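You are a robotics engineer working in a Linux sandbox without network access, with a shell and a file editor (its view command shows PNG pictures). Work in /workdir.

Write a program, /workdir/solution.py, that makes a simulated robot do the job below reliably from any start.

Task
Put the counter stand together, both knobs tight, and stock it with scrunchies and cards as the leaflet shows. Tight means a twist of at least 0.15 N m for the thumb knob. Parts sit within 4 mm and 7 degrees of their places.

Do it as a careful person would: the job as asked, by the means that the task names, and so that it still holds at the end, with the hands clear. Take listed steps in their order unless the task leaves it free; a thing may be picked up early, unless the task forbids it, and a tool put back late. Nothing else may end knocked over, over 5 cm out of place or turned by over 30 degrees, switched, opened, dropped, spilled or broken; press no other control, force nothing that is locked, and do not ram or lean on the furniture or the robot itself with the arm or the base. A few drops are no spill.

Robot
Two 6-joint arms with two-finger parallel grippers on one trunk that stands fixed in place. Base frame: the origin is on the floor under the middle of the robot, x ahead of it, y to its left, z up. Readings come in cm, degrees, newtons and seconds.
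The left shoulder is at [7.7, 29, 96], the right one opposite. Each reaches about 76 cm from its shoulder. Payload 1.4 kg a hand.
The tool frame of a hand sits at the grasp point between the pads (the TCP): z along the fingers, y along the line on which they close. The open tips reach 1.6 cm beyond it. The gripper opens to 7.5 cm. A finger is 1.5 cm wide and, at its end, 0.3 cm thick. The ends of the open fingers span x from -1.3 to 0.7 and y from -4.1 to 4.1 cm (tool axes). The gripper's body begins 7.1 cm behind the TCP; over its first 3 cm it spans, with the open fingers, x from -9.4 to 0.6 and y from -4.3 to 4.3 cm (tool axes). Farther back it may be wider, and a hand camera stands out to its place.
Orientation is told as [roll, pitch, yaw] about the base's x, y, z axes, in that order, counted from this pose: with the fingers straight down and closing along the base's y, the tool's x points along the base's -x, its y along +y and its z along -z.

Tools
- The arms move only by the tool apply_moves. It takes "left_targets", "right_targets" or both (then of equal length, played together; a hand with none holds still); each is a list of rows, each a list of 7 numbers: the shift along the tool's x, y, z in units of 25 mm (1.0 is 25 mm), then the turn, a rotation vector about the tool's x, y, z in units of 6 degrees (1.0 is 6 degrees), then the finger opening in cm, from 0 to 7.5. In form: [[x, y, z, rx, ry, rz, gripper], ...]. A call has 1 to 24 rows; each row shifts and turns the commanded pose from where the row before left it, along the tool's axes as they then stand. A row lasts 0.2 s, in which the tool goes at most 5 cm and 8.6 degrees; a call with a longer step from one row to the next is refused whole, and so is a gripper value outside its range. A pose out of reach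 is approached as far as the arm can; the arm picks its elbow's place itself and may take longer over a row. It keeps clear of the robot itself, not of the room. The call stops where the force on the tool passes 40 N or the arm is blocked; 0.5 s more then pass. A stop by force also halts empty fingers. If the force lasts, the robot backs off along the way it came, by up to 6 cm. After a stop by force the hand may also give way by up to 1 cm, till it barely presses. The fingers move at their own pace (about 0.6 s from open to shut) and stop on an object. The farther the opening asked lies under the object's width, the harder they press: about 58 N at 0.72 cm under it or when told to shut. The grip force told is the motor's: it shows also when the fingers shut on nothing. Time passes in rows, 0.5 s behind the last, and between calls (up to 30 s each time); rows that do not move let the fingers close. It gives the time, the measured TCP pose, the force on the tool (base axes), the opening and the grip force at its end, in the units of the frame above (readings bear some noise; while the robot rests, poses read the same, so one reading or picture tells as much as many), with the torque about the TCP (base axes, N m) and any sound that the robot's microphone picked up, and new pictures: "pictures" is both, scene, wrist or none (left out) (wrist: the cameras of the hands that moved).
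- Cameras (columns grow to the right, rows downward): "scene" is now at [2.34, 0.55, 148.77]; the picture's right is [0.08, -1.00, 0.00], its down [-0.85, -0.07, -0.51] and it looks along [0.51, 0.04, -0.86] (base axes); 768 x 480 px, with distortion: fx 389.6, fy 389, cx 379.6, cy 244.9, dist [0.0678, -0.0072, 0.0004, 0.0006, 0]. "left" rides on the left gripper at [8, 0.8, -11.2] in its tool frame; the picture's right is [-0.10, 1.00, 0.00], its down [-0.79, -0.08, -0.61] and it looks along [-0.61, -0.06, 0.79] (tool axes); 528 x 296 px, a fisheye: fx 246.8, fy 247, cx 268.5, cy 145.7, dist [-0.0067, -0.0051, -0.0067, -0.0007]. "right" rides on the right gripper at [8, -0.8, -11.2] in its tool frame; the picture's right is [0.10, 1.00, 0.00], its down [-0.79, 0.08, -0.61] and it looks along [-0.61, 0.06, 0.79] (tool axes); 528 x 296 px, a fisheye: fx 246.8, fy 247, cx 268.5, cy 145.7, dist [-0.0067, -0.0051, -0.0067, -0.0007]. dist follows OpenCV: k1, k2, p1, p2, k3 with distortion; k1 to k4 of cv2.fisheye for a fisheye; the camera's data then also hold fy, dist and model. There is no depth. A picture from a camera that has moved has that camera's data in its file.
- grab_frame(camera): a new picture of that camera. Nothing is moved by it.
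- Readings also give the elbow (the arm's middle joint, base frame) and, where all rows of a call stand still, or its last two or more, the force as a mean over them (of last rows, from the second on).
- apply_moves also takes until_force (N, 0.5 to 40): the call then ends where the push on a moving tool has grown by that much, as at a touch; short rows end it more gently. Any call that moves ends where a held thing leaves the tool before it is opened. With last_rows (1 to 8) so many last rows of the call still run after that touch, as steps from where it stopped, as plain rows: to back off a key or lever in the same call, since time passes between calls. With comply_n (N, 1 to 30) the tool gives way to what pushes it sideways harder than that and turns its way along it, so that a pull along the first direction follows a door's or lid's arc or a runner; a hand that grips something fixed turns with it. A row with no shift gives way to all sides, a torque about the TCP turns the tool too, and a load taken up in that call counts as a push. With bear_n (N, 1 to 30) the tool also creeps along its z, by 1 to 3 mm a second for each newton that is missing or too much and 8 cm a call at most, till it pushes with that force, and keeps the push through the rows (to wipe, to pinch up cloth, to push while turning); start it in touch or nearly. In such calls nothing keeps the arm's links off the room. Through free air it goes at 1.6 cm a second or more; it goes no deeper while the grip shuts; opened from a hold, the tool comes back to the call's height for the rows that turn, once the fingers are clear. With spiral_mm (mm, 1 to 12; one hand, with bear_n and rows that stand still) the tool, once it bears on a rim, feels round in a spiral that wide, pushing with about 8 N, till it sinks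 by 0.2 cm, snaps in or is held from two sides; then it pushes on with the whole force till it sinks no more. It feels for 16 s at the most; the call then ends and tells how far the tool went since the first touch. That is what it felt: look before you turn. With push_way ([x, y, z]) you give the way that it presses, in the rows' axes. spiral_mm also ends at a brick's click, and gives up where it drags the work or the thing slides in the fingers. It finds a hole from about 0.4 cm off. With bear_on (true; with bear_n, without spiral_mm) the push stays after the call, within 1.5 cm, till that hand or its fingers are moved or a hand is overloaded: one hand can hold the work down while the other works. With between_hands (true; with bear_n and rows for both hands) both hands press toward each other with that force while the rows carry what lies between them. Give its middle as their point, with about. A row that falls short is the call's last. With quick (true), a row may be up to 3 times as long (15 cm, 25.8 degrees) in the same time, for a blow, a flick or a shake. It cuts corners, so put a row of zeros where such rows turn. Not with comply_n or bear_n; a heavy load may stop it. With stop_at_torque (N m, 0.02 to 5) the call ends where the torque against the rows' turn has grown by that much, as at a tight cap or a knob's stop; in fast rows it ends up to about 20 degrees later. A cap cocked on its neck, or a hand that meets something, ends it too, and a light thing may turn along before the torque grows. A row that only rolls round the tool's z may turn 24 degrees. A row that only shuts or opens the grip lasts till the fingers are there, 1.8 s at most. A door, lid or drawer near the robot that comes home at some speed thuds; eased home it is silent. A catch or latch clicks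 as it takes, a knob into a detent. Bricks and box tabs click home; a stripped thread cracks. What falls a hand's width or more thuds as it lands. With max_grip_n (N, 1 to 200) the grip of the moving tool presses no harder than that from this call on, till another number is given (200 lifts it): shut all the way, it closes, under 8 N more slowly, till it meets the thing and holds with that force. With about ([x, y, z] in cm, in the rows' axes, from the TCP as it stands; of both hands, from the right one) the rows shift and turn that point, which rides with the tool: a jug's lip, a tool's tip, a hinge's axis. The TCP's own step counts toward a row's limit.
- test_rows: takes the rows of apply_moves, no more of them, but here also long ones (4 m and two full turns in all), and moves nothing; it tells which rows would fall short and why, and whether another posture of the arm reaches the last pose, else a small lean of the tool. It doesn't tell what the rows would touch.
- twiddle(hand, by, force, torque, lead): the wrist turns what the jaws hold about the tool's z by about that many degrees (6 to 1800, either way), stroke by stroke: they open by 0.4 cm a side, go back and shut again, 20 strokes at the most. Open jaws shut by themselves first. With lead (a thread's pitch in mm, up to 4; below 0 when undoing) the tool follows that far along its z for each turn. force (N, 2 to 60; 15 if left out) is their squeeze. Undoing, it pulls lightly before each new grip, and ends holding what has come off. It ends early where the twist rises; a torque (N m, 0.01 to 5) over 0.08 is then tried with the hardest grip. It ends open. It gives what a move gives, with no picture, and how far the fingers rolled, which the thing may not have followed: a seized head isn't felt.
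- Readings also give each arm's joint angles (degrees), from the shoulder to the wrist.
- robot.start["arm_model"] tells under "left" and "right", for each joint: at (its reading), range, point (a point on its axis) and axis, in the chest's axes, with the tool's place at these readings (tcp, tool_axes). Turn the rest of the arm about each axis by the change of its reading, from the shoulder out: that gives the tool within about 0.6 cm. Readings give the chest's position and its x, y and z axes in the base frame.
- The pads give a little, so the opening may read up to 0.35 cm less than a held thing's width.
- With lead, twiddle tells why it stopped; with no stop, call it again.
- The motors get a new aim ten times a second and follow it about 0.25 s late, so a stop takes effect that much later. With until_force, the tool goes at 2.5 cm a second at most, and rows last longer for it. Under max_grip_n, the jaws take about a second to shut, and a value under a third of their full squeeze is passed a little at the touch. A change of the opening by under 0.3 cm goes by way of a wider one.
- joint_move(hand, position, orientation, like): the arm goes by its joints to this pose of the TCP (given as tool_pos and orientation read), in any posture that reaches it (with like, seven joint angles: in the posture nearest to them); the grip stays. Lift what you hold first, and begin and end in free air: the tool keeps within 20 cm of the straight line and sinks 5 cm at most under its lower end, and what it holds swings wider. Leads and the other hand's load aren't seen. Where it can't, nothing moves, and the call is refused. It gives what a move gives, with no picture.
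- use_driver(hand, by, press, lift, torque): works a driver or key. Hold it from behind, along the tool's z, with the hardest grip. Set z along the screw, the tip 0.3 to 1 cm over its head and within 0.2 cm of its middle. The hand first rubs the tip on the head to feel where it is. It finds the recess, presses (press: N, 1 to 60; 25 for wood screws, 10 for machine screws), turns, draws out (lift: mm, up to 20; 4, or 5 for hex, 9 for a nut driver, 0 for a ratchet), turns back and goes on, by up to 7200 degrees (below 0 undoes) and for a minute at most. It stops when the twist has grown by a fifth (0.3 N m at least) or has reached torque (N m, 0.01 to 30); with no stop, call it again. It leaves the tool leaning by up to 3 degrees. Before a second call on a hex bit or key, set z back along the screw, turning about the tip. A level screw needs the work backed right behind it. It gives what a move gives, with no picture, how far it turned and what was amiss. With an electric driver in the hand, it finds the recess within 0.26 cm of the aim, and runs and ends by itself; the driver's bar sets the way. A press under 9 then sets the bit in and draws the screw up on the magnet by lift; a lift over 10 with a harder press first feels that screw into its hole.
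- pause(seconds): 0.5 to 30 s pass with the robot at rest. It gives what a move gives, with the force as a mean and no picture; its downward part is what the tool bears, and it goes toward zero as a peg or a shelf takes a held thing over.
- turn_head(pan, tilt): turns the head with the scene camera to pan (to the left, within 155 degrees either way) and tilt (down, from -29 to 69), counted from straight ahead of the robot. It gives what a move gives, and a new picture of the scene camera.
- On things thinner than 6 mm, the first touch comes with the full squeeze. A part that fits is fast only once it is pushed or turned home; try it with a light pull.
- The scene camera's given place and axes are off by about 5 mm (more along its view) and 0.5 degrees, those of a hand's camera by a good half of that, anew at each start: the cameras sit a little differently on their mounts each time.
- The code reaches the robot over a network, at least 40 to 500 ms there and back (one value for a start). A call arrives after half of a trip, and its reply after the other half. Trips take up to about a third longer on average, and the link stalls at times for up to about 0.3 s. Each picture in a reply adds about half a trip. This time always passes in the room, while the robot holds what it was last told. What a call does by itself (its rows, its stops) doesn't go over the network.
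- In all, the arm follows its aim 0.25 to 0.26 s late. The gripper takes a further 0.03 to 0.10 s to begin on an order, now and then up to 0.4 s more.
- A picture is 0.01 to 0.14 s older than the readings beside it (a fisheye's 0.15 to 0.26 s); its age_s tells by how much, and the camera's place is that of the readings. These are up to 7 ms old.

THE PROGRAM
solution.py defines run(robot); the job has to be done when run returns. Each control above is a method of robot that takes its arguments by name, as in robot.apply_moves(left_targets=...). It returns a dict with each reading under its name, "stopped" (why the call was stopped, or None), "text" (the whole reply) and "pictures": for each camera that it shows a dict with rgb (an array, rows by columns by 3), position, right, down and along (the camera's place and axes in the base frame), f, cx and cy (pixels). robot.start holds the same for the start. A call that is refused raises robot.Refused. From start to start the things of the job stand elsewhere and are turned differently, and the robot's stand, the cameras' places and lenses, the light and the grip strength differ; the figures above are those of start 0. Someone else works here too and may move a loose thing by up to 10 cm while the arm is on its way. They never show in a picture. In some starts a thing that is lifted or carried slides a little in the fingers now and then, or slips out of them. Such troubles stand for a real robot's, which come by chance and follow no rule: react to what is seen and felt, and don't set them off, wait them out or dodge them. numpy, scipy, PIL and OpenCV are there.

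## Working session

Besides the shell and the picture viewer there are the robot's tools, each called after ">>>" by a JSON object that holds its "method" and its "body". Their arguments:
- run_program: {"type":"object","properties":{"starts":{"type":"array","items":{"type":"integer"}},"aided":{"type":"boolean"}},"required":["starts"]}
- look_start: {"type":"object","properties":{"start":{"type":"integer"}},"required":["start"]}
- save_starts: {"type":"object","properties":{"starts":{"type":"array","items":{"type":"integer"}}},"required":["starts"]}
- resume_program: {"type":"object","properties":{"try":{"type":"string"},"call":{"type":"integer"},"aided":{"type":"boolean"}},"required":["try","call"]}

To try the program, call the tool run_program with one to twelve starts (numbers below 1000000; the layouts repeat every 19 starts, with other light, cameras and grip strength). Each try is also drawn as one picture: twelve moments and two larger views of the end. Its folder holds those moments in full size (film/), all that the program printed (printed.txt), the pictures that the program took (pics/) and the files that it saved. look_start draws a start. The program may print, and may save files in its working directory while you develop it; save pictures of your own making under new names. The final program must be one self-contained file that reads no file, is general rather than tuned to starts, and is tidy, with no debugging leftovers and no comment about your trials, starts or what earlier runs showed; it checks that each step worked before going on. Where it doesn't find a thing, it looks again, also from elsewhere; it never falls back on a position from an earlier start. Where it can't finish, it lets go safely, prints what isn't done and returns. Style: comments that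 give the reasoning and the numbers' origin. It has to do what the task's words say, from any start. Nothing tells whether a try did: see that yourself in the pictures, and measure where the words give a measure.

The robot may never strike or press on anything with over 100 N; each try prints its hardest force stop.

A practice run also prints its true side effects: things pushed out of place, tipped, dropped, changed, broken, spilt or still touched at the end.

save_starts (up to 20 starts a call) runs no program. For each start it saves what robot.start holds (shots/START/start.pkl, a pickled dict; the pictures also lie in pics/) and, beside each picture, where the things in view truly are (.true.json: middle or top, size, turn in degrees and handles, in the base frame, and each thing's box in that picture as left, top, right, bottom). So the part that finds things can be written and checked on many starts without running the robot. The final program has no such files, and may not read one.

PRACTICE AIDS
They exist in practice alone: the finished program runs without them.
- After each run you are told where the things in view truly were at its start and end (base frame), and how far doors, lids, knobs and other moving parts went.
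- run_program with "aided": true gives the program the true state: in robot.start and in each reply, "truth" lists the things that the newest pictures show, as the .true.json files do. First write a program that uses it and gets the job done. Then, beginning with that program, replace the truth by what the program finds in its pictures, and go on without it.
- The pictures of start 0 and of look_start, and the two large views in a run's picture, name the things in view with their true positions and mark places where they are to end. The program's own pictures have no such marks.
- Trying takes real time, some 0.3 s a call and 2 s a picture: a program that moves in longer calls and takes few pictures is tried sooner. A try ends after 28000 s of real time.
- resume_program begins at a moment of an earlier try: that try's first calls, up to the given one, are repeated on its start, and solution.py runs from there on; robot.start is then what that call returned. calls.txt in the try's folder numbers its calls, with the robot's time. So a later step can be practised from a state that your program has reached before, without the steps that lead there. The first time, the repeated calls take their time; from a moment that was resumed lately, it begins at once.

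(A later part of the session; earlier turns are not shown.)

```bash
cd /workdir/dev && cat p80_job.py
```

```text
# ---------------------------------------------------------------- the job

KNOB_REACH = 44.0  # cm from an arm's base, fingers straight down at the height of the knobs
WORK_SPOT = (39, 2)
PATIENCE = 5  # setbacks at one step before it is given up
TIGHT = 0.26  # N m: the task's 0.15, and twice the scatter of the readings on top


def whorl(step, count):
    """Offsets about `step` apart that fill a disc from its middle out, as a sunflower's seeds do."""
    return [step * np.sqrt(i) * np.array([np.cos(2.4 * i), np.sin(2.4 * i)]) for i in range(count)]


class Place:
    """Where a part belongs: a pose on another part."""

    def __init__(self, name, kind, colour, base, local):
        self.name, self.kind, self.colour, self.base, self.local = name, kind, colour, base, local
        self.thing, self.seat, self.finished = None, local, False

    @property
    def at(self):
        return self.base.at @ self.local

    def takes(self, thing):
        return (thing.kind, thing.colour) == (self.kind, self.colour)

    @property
    def filled(self):
        return self.thing is not None and self.thing.state == "home"

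    @property
    def done(self):
        """A knob has to be tightened too, and a card squared."""
        return self.filled and (self.finished or self.kind not in ("knob", "card"))


class Job(Hands):
    def __init__(self, robot):
        super().__init__(robot)
        self.rail, = self.all("rail")
        self.calibrated, self.rack_stood = False, None
        sides, floor = {1: "left", -1: "right"}, PLINTH_TOP - SOCKET_DEPTH

        def pair(kind, colours, base, socket, height):
            return [Place(f"{sides[side]} {colour} {kind}", kind, colour, base, shift(socket[0], side * socket[1], height))
                    for side, colour in zip(sides, colours)]

        # in the order of the leaflet
        self.places = pair("post", ["wood"] * 2, self.plinth, ROUND_SOCKET, floor)
        self.places += pair("upright", ["white"] * 2, self.plinth, SQUARE_SOCKET, floor)
        for layer, colours in enumerate(zip(STACKS[1], STACKS[-1])):
            self.places += pair("scrunchie", colours, self.plinth, ROUND_SOCKET, PLINTH_TOP + 1.4 * layer)
        self.places.append(Place("rail", "rail", "white", self.plinth, RAIL_SEAT))
        self.places += pair("knob", ["pink"] * 2, self.rail, (0, SQUARE_SOCKET[1]), RAIL_TOP)
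        self.places.append(Place("header", "header", "pink", self.rail, shift(z=SLOT_FLOOR)))
        self.places += [Place(f"{colour} card", "card", colour, self.rail, shift(-4, HOOKS[colour], HOOK_HEIGHT - CARD_HOLE - CARD_PLAY))
                        for colour in ("orange", "green", "red", "blue")]

    def begin(self):
        """Clears the view, finds the parts, and calibrates the arms on them."""
        for arm in self.arms:
            self.park(arm)
        for pan, tilt in ((0, 55), (10, 50), (-10, 60)):
            self.survey(self.turn_head(pan, tilt))
            if self.plinth.state != "lost":
                break
        else:
            raise Trouble("the plinth is not in sight")
        for arm in self.arms:
            self.calibrate(arm)
            self.park(arm)
        self.calibrated = True

    def bring(self, place, back, short=np.eye(4)):
        """Fetches a part for a place. Returns the arm, the part, and its seat in the base's axes."""
        things = [thing for thing in self.things if place.takes(thing) and thing.state in ("loose", "held")]
        if not things:
            raise Trouble(f"no part found for the {place.name}")
        arm, spin = self.fetch(things, place.at @ short, back)
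        for each in self.places:
            each.thing = None if each.thing is arm.load else each.thing
        place.thing, place.seat, place.finished, arm.way_out = arm.load, place.local @ spin, False, back
        return arm, arm.load, place.seat

    def plug(self, place):
        """Puts a post or an upright into its socket, which has only tenths of a millimetre to spare.

        The peg comes down leaning, so that its low edge dips into the socket from some
        millimetres off. It slides till that edge meets the wall, and is stood up from there.
        """
        arm, peg, seat = self.bring(place, (SOCKET_DEPTH + 1.5) * EZ)
        mouth, radius = seat @ shift(z=SOCKET_DEPTH), 0.8 if peg.round else 1.13
        lean, aside = 16 if peg.round else 14, np.zeros(2)

        def leaning(way, lean, inset, up, sway=0.0):
            return (self.plinth.at @ mouth @ shift(*aside) @ turn(EZ, way) @ shift(radius - inset, 0, up)
                    @ turn(EY, lean) @ turn(EX, sway) @ shift(-radius) @ turn(EZ, -way) @ inv(peg.local))

        def ease(way):
            joints = arm.joints_for(np.array([leaning(way, lean, inset, up) for inset in (0, 0.5) for up in (-0.5, 2)]))
            leeway = arm.leeway(joints).min()
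            return leeway if leeway < 0 else min(leeway / 10, arm.clearance(joints, self.solids([peg]), 2).min())

        def depth():
            return -(inv(self.plinth.at @ mouth) @ peg.at)[2, 3]

        way = max(range(45, 405, 30 if peg.round else 90), key=ease)
        along, across, _ = (self.plinth.at @ mouth @ turn(EZ, way))[:3, :3].T
        arm.line(leaning(way, lean, 0.5, 1.2))
        sights = put(self.plinth.at @ mouth, [(0, 0, 0.3), (0, 0, 2)])
        eyes = [arm] + (self.watch(self.other(arm), sights, arm.camera) or [None])
        for _ in range(5):
            peg.loosen(peg.jolt(0.2, 3))
            self.look(eyes, self.plinth, peg)
            arm.line(leaning(way, lean, 0.5, 0.8))
            self.look(eyes, self.plinth, peg)
            foot = peg.local[:3, 3]
            arm.home_in(leaning(way, lean, 0.5, 0.3), about=foot, within=0.12)
            arm.line(leaning(way, lean, 0.5, -0.5), 0.2)
            arm.press([leaning(way, lean, 0.5 * (1 - i / 7), -0.25) for i in range(8)],
                      [min(i / 2, 2) * along + shake * across - 3.5 * EZ
                       for i, shake in enumerate((0, 0, 1, -1, 1, -1, 0.5, 0))], foot)
            arm.press([leaning(way, lean - (lean + 2) * i / 11, 0, -0.3, 1.5 * np.sin(i * np.pi / 2)) for i in range(12)],
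                      1.5 * along - 4.5 * EZ, foot)
            dbg('stood', depth())
            for force in (5, 6, 7):
                arm.press([leaning(60 * i, 2 * (i < 11), 0, -depth() - 0.5) for i in range(12)], -force * EZ, foot)
                dbg('wiggled', depth())
                if depth() > SOCKET_DEPTH - 0.2:
                    break
            arm.press([arm.at] * 3, 0 * EZ)
            self.plinth.loosen(self.plinth.jolt(0.2, 0.5))
            peg.loosen(peg.jolt(0.2, 2))
            self.look(eyes, self.plinth, peg)
            dbg('seen', depth(), rel(peg, self.plinth.at @ seat))
            miss = (inv(self.plinth.at @ seat) @ peg.at)[:3, 3]
            if miss[2] < -0.7:
                break  # it has met nothing, so it does not sit in the fingers as thought
            if miss[2] < 0.5 and norm(miss[:2]) < 0.8:
                hook('plugged', self, arm, peg, eyes, seat)
                self.release(arm, self.plinth, -3 * arm.at[:3, 2] + EZ)
                peg.attach(self.plinth, seat, spread(0.03, 0.5))  # let go, it stands straight on its flat foot
                if self.look(eyes, peg) is False:
                    place.thing = None
                    raise self.lose(peg, "has not stayed in its socket")
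                return
            aside = np.clip(aside - 0.7 * miss[:2], -0.45, 0.45)  # friction would make it miss the same way again
            arm.line(shift(z=depth() + 1.2) @ arm.at, 0.6)
        raise Trouble(f"the {place.name} does not go in")

    def handles(self, arm, peg, track, tilt, swing):
        """Tool poses that hold a peg while the plinth follows a track. A post may turn in the fingers."""
        pegs = track @ peg.local
        if not peg.round:
            return pegs @ pads((0, 0, 9), swing, tilt, 0.8)
        points = (pegs @ shift(z=5))[:, :3, 3]
        return np.array([pads(point, heading(point - arm.linkage.base[:3, 3]) + swing, tilt, 0.8) for point in points])

    def knob_reach(self, at):
        """How far the harder knob is from its arm's base, with the plinth at a pose."""
        return max(norm((put(at, (SQUARE_SOCKET[0], arm.sign * SQUARE_SOCKET[1], 0)) - arm.linkage.base[:3, 3])[:2])
                   for arm in self.arms)

    def find_track(self):
        """Poses that lead the plinth to the work spot, past the rack and over few loose things."""
        loose = [thing for thing in self.things[2:] if thing.state == "loose" and not thing.parent]
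        firm = self.solids(loose + [thing for thing in self.things if self.plinth in (thing, thing.parent)])
        skins = [put(thing.at, thing.skin) * (1, 1, 0) + (0, 0, TABLE + 1) for thing in loose]
        start = np.r_[self.plinth.at[:2, 3], heading(self.plinth.at[:, 0])]
        rim = self.plinth.skin[self.plinth.skin[:, 2] < 1] + EZ
        least = min(firm.gap(put(self.plinth.at, rim)).min() - 0.2, 2)
        legs = {}

        def leg(a, b):
            if (a, b) not in legs:
                count = int(max(norm(np.subtract(a, b)[:2]) / 0.8, abs(a[2] - b[2]) / 2.5)) + 1
                track = np.array([shift(x, y, TABLE) @ turn(EZ, yaw) for x, y, yaw in np.linspace(a, b, count + 1)[1:]])
                swept = sum((self.plinth.shape.bulk(at) for at in track[::-3]), Shape())
                clear = firm.gap(np.concatenate([put(at, rim) for at in track[::-2]])).min() > least
                legs[a, b] = track, swept, {thing for thing, skin in zip(loose, skins) if clear and swept.gap(skin).min() < 2}, clear
            return legs[a, b]

        options = []
        reversed_ = abs(start[2]) > 45
        for goal in itertools.product((36, 38, 40), range(-4, 9, 2)):
            if self.knob_reach(shift(*goal)) > KNOB_REACH - 1.5:
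                continue
            pivots = itertools.product((43, 46), range(-9, 16, 3)) if reversed_ else [goal, (start[0], goal[1]), (goal[0], start[1])]
            for pivot, yaw in itertools.product(pivots, (-360, 0, 360)):
                if abs(yaw - start[2]) < 200:
                    stops = [tuple(start), (*pivot, start[2]), (*pivot, yaw), (*goal, yaw)]
                    tracks, swept, hit, clear = zip(*map(leg, stops, stops[1:]))
                    if all(clear):
                        track, hit = np.concatenate(tracks), set().union(*hit)
                        cost = norm(np.subtract(goal, WORK_SPOT)) + 4 * len(hit) + 0.1 * len(track)
                        options.append((cost, track, sum(swept, Shape()), [thing for thing in loose if thing in hit]))
        if not options:
            raise Trouble("no room to draw the plinth near")
        return min(options, key=lambda option: option[0])[1:]

    def holds(self, arm, pegs, track):
        """The best ways for an arm to hold one of some pegs: (poses that it lasts, ease, joints, how)."""
        stand = [thing for thing in self.things if self.plinth in (thing, thing.parent)]
        room, options = self.solids(stand), []
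        for peg in pegs:
            rest = sum((thing.shape.bulk(inv(self.plinth.at) @ thing.at) for thing in stand if thing is not peg), Shape())
            styles = (range(-10, 61, 10), range(-60, 61, 20)) if peg.round else (range(40, 71, 10), range(0, 360, 90))
            for tilt, swing in itertools.product(*styles):
                tools = self.handles(arm, peg, track, tilt, swing)
                joints = arm.joints_for(np.array([tools, tools @ shift(z=-4)]))
                fine = (arm.leeway(joints).min(0) > 2).cumprod().astype(bool)
                if fine.any():
                    points, radii = arm.balls(joints[0, fine], 3.6)
                    gaps = rest.gap(np.concatenate([put(inv(at), some) for at, some in zip(track, points)]))
                    gaps = (gaps.reshape(-1, len(radii)) - radii).min(1)
                    fine[fine] = np.minimum(gaps, arm.clearance(joints[0, fine], room, 3.6)) > 1
                unsteady = arm.leeway(joints[0, 0]) < 4.5  # an arm at full stretch sways as it closes in
                ease = -abs(tilt - 25) - (abs(swing) if peg.round else 100) - 600 * unsteady
                options.append((fine.cumprod().sum(), ease, joints[0], (arm, peg, tilt, swing)))
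        return sorted(options, key=lambda option: option[:2])[-20:]

    def haul(self, track):
        """Slides the plinth along a track, a hand on a peg at either end, as far as one hold allows."""
        ends = [[place.thing for place in self.places[side:4:2]] for side in (0, 1)]
        options = []
        for order in (ends, ends[::-1]):
            for a, b in itertools.product(*(self.holds(arm, pegs, track) for arm, pegs in zip(self.arms, order))):
                count = min(a[0], b[0])
                count = count and (self.left.apart(a[2][:count], b[2][:count]) > 5).cumprod().sum()
                options.append((count, a[1] + b[1], (a[3], b[3])))
        count, _, grips = max(options, key=lambda option: option[0] + option[1] / 20 + 10 * (option[0] == len(track)))
        dbg('haul', count, len(track), [(h[1].kind, h[2:]) for h in grips])
        if count < min(len(track), 3):
            raise Trouble("the hands cannot take the plinth by its pegs")
        for arm, peg, *style in grips:
            tool = self.handles(arm, peg, self.plinth.at[None], *style)[0]
            self.close_in(arm, peg, inv(peg.at) @ tool, 3.6, -tool[:3, 2], right_of_way=arm is self.left)
        for arm, peg, *_ in grips:
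            arm.grip(0, max_grip_n=8)  # lightly, so that the pegs can turn between the pads
            if abs(arm.width - 1.6) > 0.6:
                raise self.lose(peg, "is not in its socket")
        self.move({arm: arm.steps(arm.leading(arm.reach(self.handles(arm, peg, track[:count], *style))))
                   for arm, peg, *style in grips})
        lag = sum(norm((self.handles(arm, peg, track[:count], *style) - arm.at)[:, :3, 3]) for arm, peg, *style in grips)
        at = track[lag.argmin()]
        dbg('hauled', lag.argmin(), lag.min(), at[:2, 3], heading(at[:, 0]))
        self.plinth.attach(None, at, self.plinth.sliding(at, 0.7, 2))
        for arm in self.arms:
            arm.press([arm.at] * 2, 0 * EZ)
            arm.grip(3.6)
        for arm in self.arms:
            arm.line(arm.at @ shift(z=-4))
        if not self.look(self.arms, self.plinth):
            raise self.lose(self.plinth, "did not follow the hands")
        dbg('seen', self.plinth.at[:2, 3], heading(self.plinth.at[:, 0]), tr('plinth'), tr('post'))

    def outlook(self, thing, spots, end):
        """The prospects of some spots for a thing, once the plinth is at the end of its track."""
        leftmost = thing is max(self.all(thing.kind), key=lambda each: each.centre[1])
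        place = [place for place in self.places if place.takes(thing)][0 if leftmost else -1]
        now, self.plinth.local = self.plinth.local, end
        goal, handy = place.at, True
< truncated lines 264-442 >
....3))
                arm.line(arm.at @ shift(z=-2.5))
                return
            arm.take_aim()
            arm.follow(arm.reach(tools[::-1]))
        raise Trouble(f"the {place.name} does not get tight")

    def slide_rack(self, end):
        """Slides the rack to a pose by the foot of a card, which is pushed down so that it stays in its slot."""
        twist, arm = twist_to(self.rack.at, end), self.nearest(self.rack)
        track = between(self.rack.at, end, int(max(norm(twist[:3]) / 0.3, norm(twist[3:]) / (1.5 * DEG))) + 2)
        options = []
        for card, tilt in itertools.product(self.all("card", "loose"), (25, 35, 45)):
            grip = pads((0, 0, 2.6), 0, tilt, 0.7)
            joints = arm.joints_for(track @ card.local @ grip)
            if card.parent and arm.clearance(joints[:1], self.solids([card]), 6)[0] > 0.1:
                options.append((min(arm.leeway(joints).min(), 10) - tilt / 100, card, grip))
        if not options:
            raise Trouble("the rack cannot be moved")
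        _, card, grip = max(options, key=lambda option: option[0])
        self.close_in(arm, card, grip, 6.0, -(card.at @ grip)[:3, 2])
        arm.grip(0, max_grip_n=30)
        tools = track @ card.local @ grip
        arm.press(tools, 3 * unit(np.gradient(tools[:, :3, 3], axis=0)) - 3.5 * EZ, led=True)
        dbg('slid', card, twist[:2], twist[5] / DEG, (arm.at - tools[-1])[:3, 3], arm.force)
        arm.press([arm.at] * 2, -EZ)
        at = arm.at @ inv(card.local @ grip)
        at = shift(*at[:2, 3], TABLE) @ turn(EZ, heading(at[:, 0]))
        self.rack.attach(None, at, self.rack.sliding(at, 0.6, 3))
        arm.grip(6.0)
        arm.line(arm.at @ shift(z=-4))
        if not self.look([arm], self.rack):
            raise self.lose(self.rack, "did not follow the hand")
        dbg('rack', rel(self.rack, end), tr('card'))

    def present_header(self, header, goal):
        """The nearest pose of the rack at which the fingers can take the header flat between them.

        The arm needs some cm of reach to spare, for it grows unsteady as its elbow straightens.
        """
        arm, rack = self.nearest(self.rack), self.rack
        obstacles = self.solids([thing for thing in self.things if rack in (thing, thing.parent)])
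        least = min(obstacles.gap(put(rack.at, rack.skin)).min() - 0.1, 2)
        onward = self.costs(arm, header, goal, GRIPS["header"], 2.5 * EZ)[:, 0] < np.inf
        grips = header.local @ np.array([grip.at for grip in GRIPS["header"]])[onward]
        moves = np.array(list(itertools.product(range(-20, 5), range(-8, 9), range(-60, 21, 4))))
        ends = np.array([shift(x, y) @ rack.at @ turn(EZ, yaw) for x, y, yaw in moves])
        leeway = np.min([arm.leeway(arm.joints_for(shift(z=up) @ ends[:, None] @ grips)) for up in (0, 4)], 0)
        leeway = leeway.max(1, initial=0)
        effort = norm(moves * (1, 1, 0.25)) + 6 * moves.any(1) - 4 * np.minimum(leeway, 8)
        for i in np.argsort(effort):
            if leeway[i] > 3 and (not moves[i].any() or self.table.gap(put(ends[i], rack.skin)).max() < -1 and all(
                    obstacles.gap(put(at, rack.skin)).min() > least for at in between(rack.at, ends[i], 6))):
                dbg('present', moves[i], leeway[i])
                return ends[i] if moves[i].any() else None
        raise Trouble("the header is out of reach")

    def return_rack(self):
        for _ in range(3 * (self.rack_stood is not None)):
            off = twist_to(self.rack_stood, self.rack.at)
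            if norm(off[:3]) > 2 or norm(off[3:]) > 10 * DEG:
                self.slide_rack(self.rack_stood)
        self.rack_stood = None

    def crown(self, place):
        """Stands the header in the rail's slot: one corner first, along to the slot's end, and then level."""
        header, = self.all("header")
        for _ in range(3):
            end = self.present_header(header, place.at) if header.parent is self.rack else None
            if end is None:
                break
            self.rack_stood = self.rack.at if self.rack_stood is None else self.rack_stood
            self.slide_rack(end)
        checkpoint(self, 'presented')
        arm, header, seat = self.bring(place, 2.5 * EZ)
        depth, corner = RIDGE_TOP - SLOT_FLOOR, np.array([0, 7 * arm.sign, 0])  # the corner next to the camera

        def dipped(slant, inset, up):
            return (place.at @ pose(corner + (0, -inset * arm.sign, depth + up)) @ turn(EX, -slant * arm.sign)
                    @ pose(-corner) @ inv(header.local))

        def heights():
            """Looks how far the two lower corners are from the slot's floor."""
            header.loosen(header.jolt(0.1, 2))
            self.sway(0.1)
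            if self.look(eyes, header) is False and not arm.load:
                raise self.lose(header, "has not stayed in its slot")
            dbg('header', rel(header, place.at), tr('header'), tr('rail'))
            return norm(put(inv(place.at) @ header.at, [corner, -corner])[:, ::2])

        arm.line(dipped(8, 0.8, 1.2))
        slot = put(place.at, [(0, -4, 0), (0, 4, 0), (0, 0, 4)])
        eyes = [arm] + (self.watch(self.other(arm), slot, arm.camera) or [None])
        for _ in range(4):
            heights()
            arm.line(dipped(8, 0.8, 0.8), 0.3)
            heights()
            if arm.peck(dipped(8, 0.8, 0), put(header.local, corner), 0.7, np.array([0, 1, -1, 2, -2, 3, -3]) * 0.08):
                # The slot is only a millimetre longer than the header, so the corner is pushed against its end.
                way = [(8, inset) for inset in np.linspace(0.8, -0.2, 8)] + [(slant, -0.2) for slant in range(7, -1, -1)]
                pushes = [min(i / 2, 2.5) * arm.sign * place.at[:3, 1] - 1.5 * EZ for i in range(len(way))]
                arm.press([dipped(*step, -depth) for step in way + [(0, 0)] * 3], pushes + [-2 * EZ] * 3,
                          put(header.local, corner), led=True)
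                arm.press([arm.at] * 2, -0.5 * EZ)
                if heights().max() < 0.45:
                    self.release(arm, self.rail, -3 * arm.at[:3, 2])
                    header.attach(self.rail, seat, spread(0.1, 2))
                    if heights().max() > 0.45:
                        raise self.lose(header, "is not down in its slot")
                    return
            arm.line(dipped(8, 0.8, 1.2), 0.3)
        raise Trouble("the header does not go into its slot")

    def hook_on(self, place, short):
        """Threads a card onto its hook from the front, and lets it down `short` cm before its place."""
        run, inward = place.local[0, 3] - HOOK_TIP, place.at[:3, 0]
        arm, card, seat = self.bring(place, (short - run - 2) * inward, shift(x=-short))

        def before(out, up=CARD_PLAY):
            return place.at @ shift(-out, 0, up) @ inv(card.local)

        def hole():
            """Looks where the card's hole is, from the hook's tip."""
            card.loosen(card.jolt(0.1, 3))
            self.sway(0.1)
            self.look([arm], card)
            dbg('card', rel(card, place.at))
            return put(inv(place.at) @ card.at, CARD_HOLE * EZ) - (-run, 0, CARD_HOLE + CARD_PLAY)

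        for _ in range(4):
            hole()
            arm.line(before(run + 1), 0.5)
            hole()
            arm.take_aim()
            arm.home_in(before(run + 0.3), -inward, about=put(card.local, CARD_HOLE * EZ))
            arm.line(before(short), 0.3)
            on, *off = hole()
            if on > 1.0 and norm(off) < 0.55:  # one that butts against the tip gets 0.8 cm, as the stand gives way
                arm.line(before(short, 0.1), 0.3)
                self.release(arm, self.rail, -2.5 * inward)
                card.attach(self.rail, seat @ shift(x=-short), spread(0.15, 2))
                return
            arm.line(before(run + 1.5), 0.3)
        raise Trouble(f"the {place.name} does not go onto its hook")

    def hang(self, place):
        """Hangs a card near the tip of its hook, clear of its neighbours, and pushes it on to its place.

        A card keeps any twist that it gets on a hook. The push with two fingertips squares it.
        """
        if not place.filled:
            for each in self.places:  # the fingers may brush the neighbours, so these are looked at again
                each.finished &= each.kind != "card" or abs(each.local[1, 3] - place.local[1, 3]) > 6
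            self.hook_on(place, 1.2)
        card = place.thing
        tips = [shift(-0.32, 0, CARD_HOLE) @ tool_axes(0, tilt) @ shift(0.7, 0, -1.55) for tilt in (38, 46, 55)]
        tips, arm = max(itertools.product(tips, self.arms[::-1]),
                        key=lambda pair: min(pair[1].leeway(pair[1].joints_for(place.at @ pair[0])), 4))
        for attempt in range(4):
            arm.opening, before = 6.0, place.at @ shift(x=-3.5) @ tips
            (arm.travel if norm((arm.at - before)[:3, 3]) > 4 else arm.line)(before)
            card.loosen(spread(0.15, (2, 2, 8)))
            if not self.look([arm], card):
                raise self.lose(card, "is not on its hook")
            dbg('hangs', rel(card, place.at), [t for t in tr('hang') if abs(t[0][1] - card.at[1, 3]) < 2.5])
            out, _, _, askew, _, twisted = twist_to(place.at, card.at)
            if out > -0.25 and abs(twisted) < 3.5 * DEG:
                place.finished = True
                return
            arm.opening = 2.2 * np.cos(twisted)  # halfway between the hook and either edge
            # It hangs askew if the hook is off the middle of the hole, 3.5 cm above the card's centre
            # of gravity. The fingertips take it along sideways by that much as it slides.
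            push = max(-out, 0.1) + 0.08 * attempt * (out < -0.25)  # friction would leave it as short again
            way = np.array([1, np.clip(3.5 * askew / push, -0.4, 0.4) * (abs(twisted) < 15 * DEG), 0])
            arm.home_in(place.at @ pose(out * EX - 2 * way) @ tips, -place.at[:3, :3] @ way, within=0.15)
            arm.line(place.at @ pose(out * EX + push * way) @ tips, 0.1)
            card.attach(self.rail, place.local @ shift(x=(inv(place.at) @ arm.at @ inv(tips))[0, 3]), spread(0.15, 2))
            arm.line(place.at @ shift(x=-1.5) @ tips, 0.15)
        raise Trouble(f"the {place.name} does not hang square")

    def locate(self, view, thing):
        """A lost part may be in its place after all. A scrunchie may even have dropped there."""
        for place in self.places:
            if place.thing is thing or place is self.next_place() and place.takes(thing) and thing.rough and thing.fallen:
                thing.attach(place.base, place.seat, spread((1.0 if thing.kind == "card" else 0.15, 0.15, 0.15), 2))
                if self.observe(view, thing, spread(0, 0)).good:
                    place.thing, thing.state, thing.fallen = thing, "home", False
                    return
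        super().locate(view, thing)

    def next_place(self):
        return next((place for place in self.places if not place.done), None)

    def recover(self):
        """Clears the view and finds every part again, looking from elsewhere for those that are lost."""
        dropped = [thing for thing in self.things if thing.state == "lost" and thing.fallen]
        for arm in self.arms:
            arm.back_out()
        with contextlib.suppress(Trouble):  # either arm may have to wait for the other to leave
            self.park(self.right)
        for arm in self.arms:
            self.park(arm)
        self.survey(self.view())
        for arm, x, y in itertools.product(self.arms, (40, 52), (12, 35)):
            if not arm.load and any(thing.state == "lost" for thing in self.things):
                arm.travel(shift(x - 10, y * arm.sign, 104) @ tool_axes((y - 35) * arm.sign, x - 10), WIDE)
                self.survey(self.view(arm))
        for arm in self.arms:
            if arm.load and arm.load.kind not in ("header", "card"):  # it may sit badly in the fingers
                dropped.append(arm.load)
                with contextlib.suppress(Trouble):
                    self.put_down(arm, self.spots(arm.load))
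        for thing in self.things:
            thing.fallen |= thing.state == "lost"  # the next search tries its other ways to lie too
            if thing in dropped and thing.state == "loose":
                self.study(thing)

    def inspect(self):
        """Looks, with the arms out of the way, whether all that has been done still holds."""
        done = [place for place in self.places if place.done]
        self.recover()
        for place in done:
            if not place.done:
                raise Trouble(f"the {place.name} has left its place")

    def advance(self, place):
        if place.kind in ("scrunchie", "rail"):
            self.draw_near()
        if place.kind == "card":
            self.return_rack()
        {"post": self.plug, "upright": self.plug, "scrunchie": self.thread, "rail": self.lay,
         "knob": self.screw, "header": self.crown, "card": self.hang}[place.kind](place)

    def work(self):
        """Fills the places in order. After a setback it looks round and starts that step over."""
        setbacks, upset = [], True
        while True:
            place = self.next_place()
            if setbacks.count(place) == PATIENCE:
                return
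            try:
                if not self.calibrated:
                    self.begin()
                elif upset:
                    upset = False
                    self.recover()
                elif place:
                    checkpoint(self, place.name)
                    self.advance(place)
                    if all(each.done for each in self.places if each.kind == place.kind):
                        self.inspect()
                else:
                    return
            except (Trouble, self.robot.Refused, np.linalg.LinAlgError) as trouble:
                print(f"Setback: {trouble}.")
                dbg('TROUBLE', trouble)
                setbacks.append(place)
                upset = True

    def leave(self):
        """Sets down what the hands still hold, takes them away, and tells what is left to do."""
        for arm in self.arms:
            try:
                arm.back_out()
                if arm.load:
                    spots = self.spots(arm.load)  # a card cannot be laid flat; stood on its edge, it lies down itself
                    self.put_down(arm, spots + [at @ inv(arm.load.rests[0]) for at in spots])
                self.park(arm)
            except (Trouble, self.robot.Refused) as trouble:
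                print(f"The {arm.side} hand is not clear: {trouble}.")
        undone = [place.name for place in self.places if not place.done]
        print(f"Not done: {', '.join(undone)}." if undone else "The stand is built and stocked.")


def run(robot):
    job = Job(robot)
    try:
        job.work()
        checkpoint(job, 'end')
    finally:
        job.leave()
```

```bash
cd /workdir/dev && sed -n 258,446p p80_job.py
```

```text
    def outlook(self, thing, spots, end):
        """The prospects of some spots for a thing, once the plinth is at the end of its track."""
        leftmost = thing is max(self.all(thing.kind), key=lambda each: each.centre[1])
        place = [place for place in self.places if place.takes(thing)][0 if leftmost else -1]
        now, self.plinth.local = self.plinth.local, end
        goal, handy = place.at, True
        if thing.kind == "knob":  # it has to lie on its own side, where the hand is clear of the hooks
            goal = end @ RAIL_SEAT @ place.local
            handy = [(inv(end) @ at)[1, 3] * np.sign(place.local[1, 3]) > 18 for at in spots]
        prospects = self.prospects(thing, spots, self.ways_home(thing, goal), handy)
        self.plinth.local = now
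        return prospects

    def draw_near(self):
        """The knobs are turned from straight above, which the arms can do only close to the robot."""
        for round_ in range(20):
            if self.knob_reach(self.plinth.at) < KNOB_REACH and abs(heading(self.plinth.at[:, 0])) < 6:
                return
            track, swept, to_move = self.find_track()
            if round_ < 8:  # later the stand is between the arms, so each knob goes to its own side now
                to_move += [knob for knob in self.all("knob", "loose") if self.outlook(knob, [knob.at], track[-1])[0] == np.inf]
            if to_move:
                spots = self.spots(to_move[0], swept)
                self.set_aside(to_move[0], spots, np.minimum(self.outlook(to_move[0], spots, track[-1]), 50))
            else:
                self.haul(track)
        raise Trouble("the plinth does not come near")

    def thread(self, place):
        """Lowers a scrunchie over its post, down onto the stack."""
        post = min(self.all("post"), key=lambda post: norm(post.centre - place.at[:3, 3]))
        above = post.local[2, 3] + POST_LENGTH - place.local[2, 3]
        arm, ring, seat = self.bring(place, (above + 2) * EZ)
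        ring.loosen(ring.jolt(0.2, 3))
        self.look([arm], post, ring)
        arm.home_in(shift(z=above + 0.6) @ self.plinth.at @ seat @ inv(ring.local), within=0.15)
        self.look([arm], post, ring)
        dbg('ring', rel(ring, self.plinth.at @ seat), arm.width)
        slant = arm.at[:3, 2] * (1, 1, 0)  # from slanting fingers it settles a millimetre or two ahead
        arm.line(pose(0.1 * EZ - 0.6 * norm(slant) * slant) @ self.plinth.at @ seat @ inv(ring.local), 0.5)
        dbg('down', rel(ring, self.plinth.at @ seat), arm.width)
        self.release(arm, self.plinth, 4 * EZ)
        ring.attach(self.plinth, seat, ring.sliding(seat, 0.2, 1, 0.1, 2))
        self.plinth.loosen(self.plinth.jolt(0.1, 0.3))
        if self.look([arm], ring) is False:
            raise self.lose(ring, "is not on its post")
        dbg('left', rel(ring, self.plinth.at @ seat))

    def lay(self, place):
        """Lays the rail over both studs, which have half a millimetre to spare in its holes.

        Rubbing about would find nothing, for the loose uprights sway along. So it pecks.
        """
        arm, rail, seat = self.bring(place, (STUD + 1.5) * EZ)
        holes = [(0, side * SQUARE_SOCKET[1], 0) for side in (1, -1)]
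        uprights = [each for each in self.places if each.kind == "upright"]

        def over(up, aside=(0, 0)):
            return self.plinth.at @ seat @ shift(*aside, up) @ inv(rail.local)

        def height(sway):
            """Looks how far the rail's higher end is above its seat."""
            for each in uprights:
                each.thing.attach(self.plinth, each.local, spread(0.02, sway))
            self.plinth.loosen(self.plinth.sliding(self.plinth.at, 0.05, 0.2, 0.05, 0.2))
            rail.loosen(rail.jolt(0.05, 2))
            if self.look(eyes, rail) is False:
                raise Trouble("the rail sits badly in the fingers") if arm.load else self.lose(rail, "has come off the uprights")
            dbg('rail', rel(rail, self.plinth.at @ seat), tr('rail'))
            return put(inv(self.plinth.at @ seat) @ rail.at, holes)[:, 2].max()

        far = max(uprights, key=lambda each: norm(each.at[:3, 3] - arm.linkage.base[:3, 3]))
        stud = put(far.at, [(0, 0, UPRIGHT_LENGTH - 1), (0, 0, STUD_TIP + 2)])
        eyes = [arm] + self.watch(self.other(arm), stud, arm.camera)
        for aside in whorl(0.05, 12):
            arm.line(over(STUD + 0.8), 0.3)
            height(0.1)
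            if arm.peck(over(STUD, aside), put(rail.local, holes), 0.9) and height(2) < STUD - 0.3:
                arm.line(over(-0.3), 0.2)
                for force in (2, 3, 4):
                    arm.press([over(-0.1, 0.2 * way) for way in ring(1, count=8)[:, :2]], -force * EZ, rail.local[:3, 3])
                    arm.press([over(0)] * 3, 0 * EZ)
                    if height(2) < 0.5:
                        self.release(arm, self.plinth)
                        rail.attach(self.plinth, seat, spread(0.2, 2.2))
                        if height(1) > 0.3:
                            raise self.lose(rail, "is not down on the uprights")
                        return
        raise Trouble("the rail does not go over the studs")

    def sway(self, cm):
        """Allows for the rail having swayed on the uprights, which have play in their sockets."""
        self.rail.loosen(spread((cm, cm, 0.02), 0.3))
        for upright in self.all("upright"):
            upright.loosen(spread(0, cm / UPRIGHT_LENGTH / DEG))

    def stroke(self, arm, place, grip):
        """The headings, 7 degrees apart, of the longest clockwise turn that an arm can give a knob."""
        yaws = np.arange(360, -360, -7)
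        tools = np.array([[place.at @ shift(z=up) @ turn(EZ, yaw) @ grip for yaw in yaws] for up in (0, 2.1)])
        fine = arm.leeway(arm.joints_for(tools)).min(0) > 3
        return max(np.split(yaws, np.flatnonzero(~fine)), key=len)[1:]

    def start_knob(self, place):
        """Sets a knob on its stud, turns it under a light push, and tries with a pull whether the thread has it."""
        proud = STUD - RAIL_TOP
        arm, knob, _ = self.bring(place, (proud + 1.5) * EZ)
        yaws = self.stroke(arm, place, inv(knob.local))
        dbg('stroke', arm.side, len(yaws), arm.hold.cost)
        if len(yaws) < 5:
            raise Trouble(f"the {place.name} cannot be turned as it is held")

        def over(up, yaw=yaws[0]):
            return place.at @ shift(z=proud + up) @ turn(EZ, yaw) @ inv(knob.local)

        def look(*others):
            knob.loosen(knob.jolt(0.05, 2))
            self.sway(0.15)
            self.look([arm, *others], knob)
            dbg('knob', (inv(place.at) @ knob.at)[:3, 3])

        def comes_along(yaw):
            """Lifts the knob 0.6 cm off the stud's tip, and looks whether that end of the rail has come up too."""
            arm.line(over(0.6, yaw), 0.15)
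            rise = 0.25 * np.array([0, 0, 1, 1 / place.local[1, 3], 0, 0])
            doubt = np.outer(rise, rise) + spread((0.2, 0.2, 0.05), 0.6)
            fit = Fit(self.view(arm), self.rail.shape, self.rail.at, doubt, self.cover(self.rail))
            dbg('knob', (inv(fit.at @ place.local) @ knob.at)[:3, 3], 'pulled', (inv(place.at) @ knob.at)[2, 3], fit.match)
            return (inv(fit.at @ place.local) @ knob.at)[2, 3] < proud + 0.2

        look()
        arm.travel(over(1.3))
        arm.line(over(0.6), 0.3)
        look(*self.watch(self.other(arm), put(place.at, [0 * EZ, 3 * EZ]), arm.camera))
        self.park(self.other(arm))  # the turning hand needs the room
        for attempt, aside in enumerate(whorl(0.11, 5)):
            if not attempt or not comes_along(yaws[0]):
                look()
                arm.peck(shift(*aside) @ over(0), knob.local[:3, 3], 0.5, (0,))
            arm.press([over(-0.3, yaw) for yaw in yaws], -3 * EZ, knob.local[:3, 3], led=True)
            look()
            if comes_along(yaws[-1]):
                arm.press([over(up, yaws[-1]) for up in (0.3, 0, -0.3, -0.3)], -2 * EZ, knob.local[:3, 3], led=True)
                arm.press([arm.at] * 2, 0 * EZ)
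                self.release(arm, self.rail, 2 * EZ)
                knob.attach(self.rail, place.local @ shift(z=0.5), spread(0.05, 0.5))
                return
            arm.follow(arm.reach(np.array([over(0.3, yaw) for yaw in yaws[::-1]])))
        raise Trouble(f"the {place.name} does not take the thread")

    def screw(self, place):
        """Turns a knob down, stroke by stroke, till it is tight.

        That takes six turns, and then the twist grows by 0.0075 N m a degree. The joints'
        friction reads as a twist too, so what counts is the rise over the free turns.
        """
        if not place.filled:
            self.start_knob(place)
        knob, grip = place.thing, pads((0, 0, 1.65), 0, 14, 0.8)
        arm = max(self.arms, key=lambda arm: len(self.stroke(arm, place, grip)))
        yaws = self.stroke(arm, place, grip)
        if len(yaws) < 5:
            raise Trouble(f"the {place.name} is too far away to be turned")
        self.park(self.other(arm))
        self.sway(0.2)
        self.close_in(arm, knob, inv(knob.local) @ place.local @ turn(EZ, yaws[0]) @ grip, 4.0, 0.6 * EZ)
        tools = np.array([place.at @ turn(EZ, yaw) @ grip for yaw in yaws])
        felt, twist = [0.08], 0.0
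        for _ in range(10 * 360 // np.ptp(yaws)):
            arm.grip(0, max_grip_n=200)
            if abs(arm.width - 2.45) > 0.4:
                raise self.lose(knob, "is not on its stud")
            done = 1
            while done < len(tools) and twist < TIGHT:
                count = 3 if twist < 0.1 else 1
                arm.press(tools[done:done + count], -1.5 * EZ, led=True)
                felt.append(arm.twist())
                done, twist = done + count, felt[-1] - min(np.median(felt), 0.15)
            dbg('felt', np.array(felt[-8:]), twist_to(tools[min(done, len(tools)) - 1], arm.at)[:3])
            arm.press([arm.at] * 2, 0 * EZ)
            arm.grip(4.0)
            if twist >= TIGHT:
                print(f"The {place.name} is tight at {twist:.2f} N m.")
                place.finished = True
                knob.attach(self.rail, place.local, spread(0.03, 0.3))
                arm.line(arm.at @ shift(z=-2.5))
                return
            arm.take_aim()
            arm.follow(arm.reach(tools[::-1]))
```

```bash
cd /workdir/dev && cat p70_hands.py
```

```text
# ---------------------------------------------------------------- taking and putting

class Grip:
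    """A way to hold a thing: the tool's pose in the thing's axes, and how much it is disliked."""

    def __init__(self, at, width, opening, cost=0.0, force=200, relay=False):
        self.at, self.width, self.opening, self.cost, self.force = at, width, opening, cost, force
        self.relay = relay  # good only for moving the thing about the table


def pads(point, yaw, tilt, depth, roll=0.0):
    """The tool with the pads' middle line through a point, the tips `depth` cm beyond it."""
    return pose(point) @ tool_axes(yaw, tilt, roll) @ shift(0.15 + 0.25 * min(depth, 1.5), 0, depth - 1.55)


GRIPS = {
    "post": [Grip(pads((0, 0, 7.3), 0, tilt, 1.3), 1.6, 4.0, abs(tilt - 10) / 60) for tilt in range(-30, 76, 15)]
    + [Grip(pads((0, 0, 7.3), 0, tilt, 0.5), 1.6, 3.6, 1.5) for tilt in (60, 70, 80, 90)],
    "upright": [Grip(pads((0, 0, height), 0, tilt, 0.5), 1.55, 3.6, abs(tilt - 80) / 20 + abs(height - 10) / 3)
                for tilt in (52, 60, 67, 75, 82, 90, 100, 110) for height in (7, 8.5, 10, 11.5, 13)],
    "scrunchie": [Grip(pads((0, 0, 0.7), 0, tilt, 0.25), 5.3, WIDE, abs(tilt - 20) / 40, 15)
                  for tilt in (-15, 0, 10, 20, 28, 35, 40)],
    "knob": [Grip(pads((0, 0, 1.4), 0, tilt, 1.0 - tilt / 60), 2.5, 4.4, abs(tilt - 14) / 3, 30, relay=tilt > 25)
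             for tilt in (0, 14, 25, 35, 45)],
    "rail": [Grip(pads((0, y, 1.3), yaw, tilt, 0.85), 2.4, 4.2, abs(y) / 4 + abs(tilt) / 40)
             for y in (-5.2, 0, 5.2) for yaw in (-90, 90) for tilt in (-15, 0, 15, 30)]
    + [Grip(pads((0, 0, 2.4), yaw, tilt, 0.45), 1.2, 2.8, 12, relay=True) for yaw in (-90, 90) for tilt in (0, 25)],  # by its ridge
    "header": [Grip(pads((0, y, 5.0), 90, tilt, 1.0), 0.2, 2.2, abs(y) / 3) for y in (0, -3) for tilt in (25, 32, 40, 48)],
    "card": [Grip(pads((0, 0, 7.3), 0, tilt, 0.8), 4.4, 6.0, abs(tilt - 35) / 10, 20) for tilt in (20, 28, 35, 45, 55)]
    + [Grip(pads((0, 0, height), 0, tilt, -0.2, roll), 4.4, 6.0, 12, 20, relay=roll > 0 or height < 7)  # as it lies
       for height in (1.2, 3.2, 5.3, 7.3) for tilt in range(48, 133, 14) for roll in (0, 180)],
}
for choices in GRIPS.values():  # between close neighbours the fingers open less
    choices += [Grip(grip.at, grip.width, grip.width + 0.8, grip.cost + 4, grip.force, grip.relay) for grip in choices]
SPINS = {"post": 24, "upright": 4, "scrunchie": 24, "knob": 24}


class Hands(Rig):
    def spins(self, thing):
        """The turns about its own axis that leave a thing as it was."""
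        count = SPINS.get(thing.kind, 1)
        return np.array([turn(EZ, 360 * i / count) for i in range(count)])

    def costs(self, arm, thing, at, grips, back=3 * EZ):
        """How awkward each grip (rows) is at each spin (columns) of a thing's pose; inf if impossible."""
        tools = np.array([at @ self.spins(thing) @ grip.at for grip in grips])
        joints = arm.joints_for(np.array([tools, pose(back) @ tools]))
        leeway = arm.leeway(joints).min(0)
        gap, brushing = np.zeros(leeway.shape), np.zeros(leeway.shape, bool)
        low = sum((self.all(kind, "loose") for kind in ("upright", "scrunchie", "knob", "rail", "plinth", "rack")), [])
        obstacles, firm = (self.solids([thing, *but]).near(at[None, :3, 3], 45) for but in ((), low))
        for opening in {grip.opening for grip in grips}:
            able = (leeway > 2) & np.array([[grip.opening == opening] for grip in grips])
            if able.any():
                gap[able] = np.minimum(arm.clearance(joints[0][able], obstacles, opening),
                                       arm.clearance(joints[1][able], obstacles, opening) - 0.3)
                able &= (gap > -0.4) & (gap < 0.1)
            if able.any():  # if need be, a finger may brush a low, loose thing
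                brushing[able] = arm.clearance(joints[0][able], firm, opening) > 0.1
        awkward = 6 / np.maximum(leeway, 1) + 0.25 / np.maximum(gap, 0.01) + 0.3 * abs(joints[0, ..., 4:]).sum(-1)
        for tool in arm.dead_ends:
            awkward += 40 * (abs(pose(back) @ tools - tool) < (0.1, 0.1, 0.1, 1)).all((-1, -2))
        return np.where((gap > 0.1) | brushing, awkward + [[grip.cost / 2] for grip in grips], np.inf)

    def ways(self, thing, at, back=3 * EZ):
        """The least cost of holding a thing at a pose, for each arm (rows) and grip (columns)."""
        return np.array([self.costs(arm, thing, at, GRIPS[thing.kind], back).min(1) for arm in self.arms])

    def ways_home(self, thing, at, back=3 * EZ):
        return np.where([grip.relay for grip in GRIPS[thing.kind]], np.inf, self.ways(thing, at, back))

    def best_spin(self, arm, at, back=3 * EZ):
        """The cost and the spin at which an arm best brings its load, as it holds it, to a pose."""
        grip = Grip(inv(arm.load.local), arm.hold.width, min(arm.hold.width + 1.2, WIDE))
        costs = self.costs(arm, arm.load, at, [grip], back)[0]
        return costs.min(), self.spins(arm.load)[costs.argmin()]

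    def look(self, arms, *things):
        """Pictures from some hands (None is the head). Tells whether the last thing is there; None if it is hidden."""
        fits = []
        for arm in arms:
            view = self.view(arm)
            self.register(view, things)
            fits.append([self.observe(view, thing) for thing in things][-1])
        return any(fit.good for fit in fits) if max(fit.due for fit in fits) > 5 else None

    def close_in(self, arm, thing, at, opening, back=EZ, right_of_way=True):
        """Brings the open fingers round a thing, to the pose `at` in its axes."""
        arm.travel(pose(4 * back) @ thing.at @ at, opening, right_of_way)
        arm.way_out = 4 * back
        for _ in range(3):
            before = thing.centre
            there = self.look([arm], thing)
            if not there and thing.state == "loose":  # a card seen edge on is there if its rack is
                there = self.look([arm, None], thing.parent or thing)
                if there is False:
                    raise self.lose(thing.parent or thing, "is not where it was")
            if norm((pose(2 * back) @ thing.at @ at - arm.at)[:3, 3]) < 0.4 and norm(thing.centre - before) < 0.3:
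                break
            arm.line(pose(3 * back) @ thing.at @ at)
            arm.home_in(pose(2 * back) @ thing.at @ at, back, within=0.15)
        arm.line(thing.at @ at, 0.6)

    def pick(self, thing, onward):
        """Picks a thing up, in the way that is best together with the costs of its onward way."""
        costs = self.ways(thing, thing.at, 4 * EZ) + onward
        arm, grip = np.unravel_index(costs.argmin(), costs.shape)
        arm, grip = self.arms[arm], GRIPS[thing.kind][grip]
        spin = self.spins(thing)[self.costs(arm, thing, thing.at, [grip], 4 * EZ).argmin()]
        self.close_in(arm, thing, spin @ grip.at, grip.opening)
        if thing.kind == "card" and not thing.parent:  # it lies so low that the fingertips have to be on the table
            arm.touch_down(shift(z=-0.3) @ thing.at @ grip.at)
        # The pads centre and square the thing; what is off in their own plane stays off.
        off = twist_to(thing.at @ spin @ grip.at, arm.at) * (1, 0, 1, 0, 1, 0)
        arm.grip(0, max_grip_n=grip.force)
        if abs(arm.width - grip.width) > 0.4 + 3 * thing.rough:
            arm.grip(grip.opening)
            arm.line(shift(z=4) @ arm.at)
            raise self.lose(thing, "was missed by the fingers")
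        thing.local, thing.state, thing.fallen = inv(moved(grip.at, off)), "held", False
        arm.load, arm.hold = thing, grip
        thing.attach(arm.tool, thing.local, thing.jolt(0.1, 1.5) + spread(0.03, 0.5))
        arm.line(shift(z=3) @ arm.at)
        return arm

    def release(self, arm, base=None, back=3 * EZ):
        """Lets go of the load, on a part of the stand or on the table, and draws the hand back."""
        thing, arm.load = arm.load, None
        thing.state = "home" if base else "loose"
        thing.attach(base, inv(base.at) @ thing.at if base else thing.at, spread(0.15, 1.5))
        arm.grip(min(arm.width + 1.2, WIDE))
        arm.line(pose(back) @ arm.at)
        arm.way_out = None

    def spots(self, thing, keep_out=Shape()):
        """Poses on the table where a thing has room all round, those nearest to the arms first."""
        grid = np.array(list(itertools.product(range(24, 70, 2), range(-70, 71, 2), [TABLE + 0.5])))
        reach = np.sort([norm((grid - arm.linkage.base[:3, 3])[:, :2]) for arm in self.arms], 0)
        corners = put(self.plinth.at, self.plinth.shape.corners())
        behind_the_stand = solid(None, np.r_[corners, corners + 60 * EX])
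        obstacles, found = self.solids([thing]) + keep_out + behind_the_stand, []
        lying = shift(*-put(thing.rests[0], thing.middle)[:2]) @ thing.rests[0]
        for yaw in [0] if thing.round else range(-180, 180, 30):
            points = (grid[:, None] + put(turn(EZ, yaw) @ lying, thing.skin) * (1, 1, 0)).reshape(-1, 3)
            room = np.minimum(obstacles.gap(points), 1.5 - self.table.gap(points)).reshape(len(grid), -1).min(1)
            rank = np.where((room > 2.5) & (reach[0] < 62), reach.mean(0) - 5 * np.minimum(room, 5), np.inf)
            for _ in range(50 if thing.round else 8):
                best = rank.argmin()
                if rank[best] < np.inf:
                    found.append((rank[best], shift(*grid[best, :2], TABLE) @ turn(EZ, yaw) @ lying))
                    rank[norm(grid - grid[best]) < (6 if thing.round else 11)] = np.inf
        return [at for _, at in sorted(found, key=lambda pair: pair[0])]

    def prospects(self, thing, spots, onward, handy=True):
        """For each spot, the cost of taking a thing on from there, if need be by way of handier spots."""
        there = np.reshape([self.ways(thing, at, 4 * EZ) for at in spots], (-1, *onward.shape))
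        costs = np.where(handy, (there + onward).min((1, 2)), np.inf)
        for _ in range(2):
            onward = (there + costs[:, None, None] + 10).min(0, initial=np.inf)
            costs = np.minimum(costs, (there + onward).min((1, 2)))
        return costs

    def put_down(self, arm, spots):
        """Sets the load down at the first of some spots that the arm reaches."""
        thing = arm.load
        for at in spots:
            cost, spin = self.best_spin(arm, shift(z=0.3) @ at)
            if cost < np.inf:
                arm.travel(shift(z=3) @ at @ spin @ inv(thing.local))
                thing.loosen(thing.jolt(0.2, 3))
                self.look([arm], thing)
                tool = at @ spin @ inv(thing.local)
                arm.line(tool, 0.5)
                # Far out the height may be a centimetre off, and a knob tips over if it drops that far.
                arm.touch_down(tool)
                self.release(arm)
                at = shift(*(thing.centre - put(at, thing.middle))[:2]) @ at
                thing.attach(None, at, thing.sliding(at, 0.3, 2))
                if self.observe(self.view(arm), thing).match < (0.7 if thing.round else 0.5):
                    self.study(thing)
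                return
        raise Trouble(f"no room to put the {thing} down")

    def set_aside(self, thing, spots, prospects):
        """Moves a thing to that one of some spots which is best together with its prospects."""
        here = self.ways(thing, thing.at, 4 * EZ)
        there = [self.ways(thing, at, 4 * EZ) for at in spots]
        costs = np.array([(here + ways).min() for ways in there]) + prospects
        if not np.isfinite(costs).any():
            raise Trouble(f"no way to move the {thing}")
        self.put_down(self.pick(thing, there[costs.argmin()]), [spots[i] for i in costs.argsort()])

    def rake(self, ring):
        """Draws a scrunchie that is too far to grip nearer, with the shut fingertips in its hole."""
        arm = self.nearest(ring)
        out, obstacles = unit((ring.centre - arm.linkage.base[:3, 3]) * (1, 1, 0)), self.solids([ring])
        strokes = [put(turn(EZ, aside), -8 * out) for aside in (0, 20, -20, 40, -40)]
        stroke = max(strokes, key=lambda way: min(obstacles.gap(ring.centre + np.outer((0.5, 1), way)).min(), 5))
        for short, tilt, roll in itertools.product((0.2, 0.6, 1, 1.5, 2), (40, 46, 52, 58), (90, -90)):
            tool = pose(ring.centre - short * out - 0.4 * EZ) @ tool_axes(heading(out), tilt, roll) @ shift(0.15, 0, -1.55)
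            joints = arm.joints_for(np.array([tool, shift(z=4) @ tool, pose(stroke) @ tool]))
            if arm.leeway(joints).min() > 1 and arm.clearance(joints, obstacles, 0).min() > -0.1:
                self.close_in(arm, ring, inv(ring.at) @ tool, 0.3)
                arm.line(pose(stroke) @ arm.at, 0.5)
                arm.line(shift(z=4) @ arm.at)
                ring.attach(None, pose(0.9 * stroke) @ ring.at, ring.jolt(1.5, 1))
                if not self.look([arm], ring):
                    raise self.lose(ring, "did not come along")
                return
        raise Trouble(f"the {ring} is out of reach")

    def fetch(self, things, goal, back):
        """Brings one of some things to `back` short of a goal. Returns the arm and the spin there."""
        for arm in self.arms:
            if arm.load and (arm.load not in things or self.best_spin(arm, goal, back)[0] == np.inf):
                self.put_down(arm, self.spots(arm.load))
        for _ in range(6):
            for arm in self.arms:
                if arm.load:
                    spin = self.best_spin(arm, goal, back)[1]
                    arm.travel(pose(back) @ goal @ spin @ inv(arm.load.local))
                    return arm, spin
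            onward = self.ways_home(things[0], goal, back)
            costs = [(self.ways(thing, thing.at, 4 * EZ) + onward).min() for thing in things]
            if min(costs) < np.inf:
                self.pick(things[np.argmin(costs)], onward)
                continue
            cost, thing = min(((self.ways(thing, thing.at, 4 * EZ).min(), thing) for thing in things), key=lambda pair: pair[0])
            if cost == np.inf and thing.kind == "scrunchie":
                self.rake(thing)
            else:
                spots = self.spots(thing)
                self.set_aside(thing, spots, self.prospects(thing, spots, onward))
        raise Trouble(f"no way to bring the {things[0]} to its place")
```

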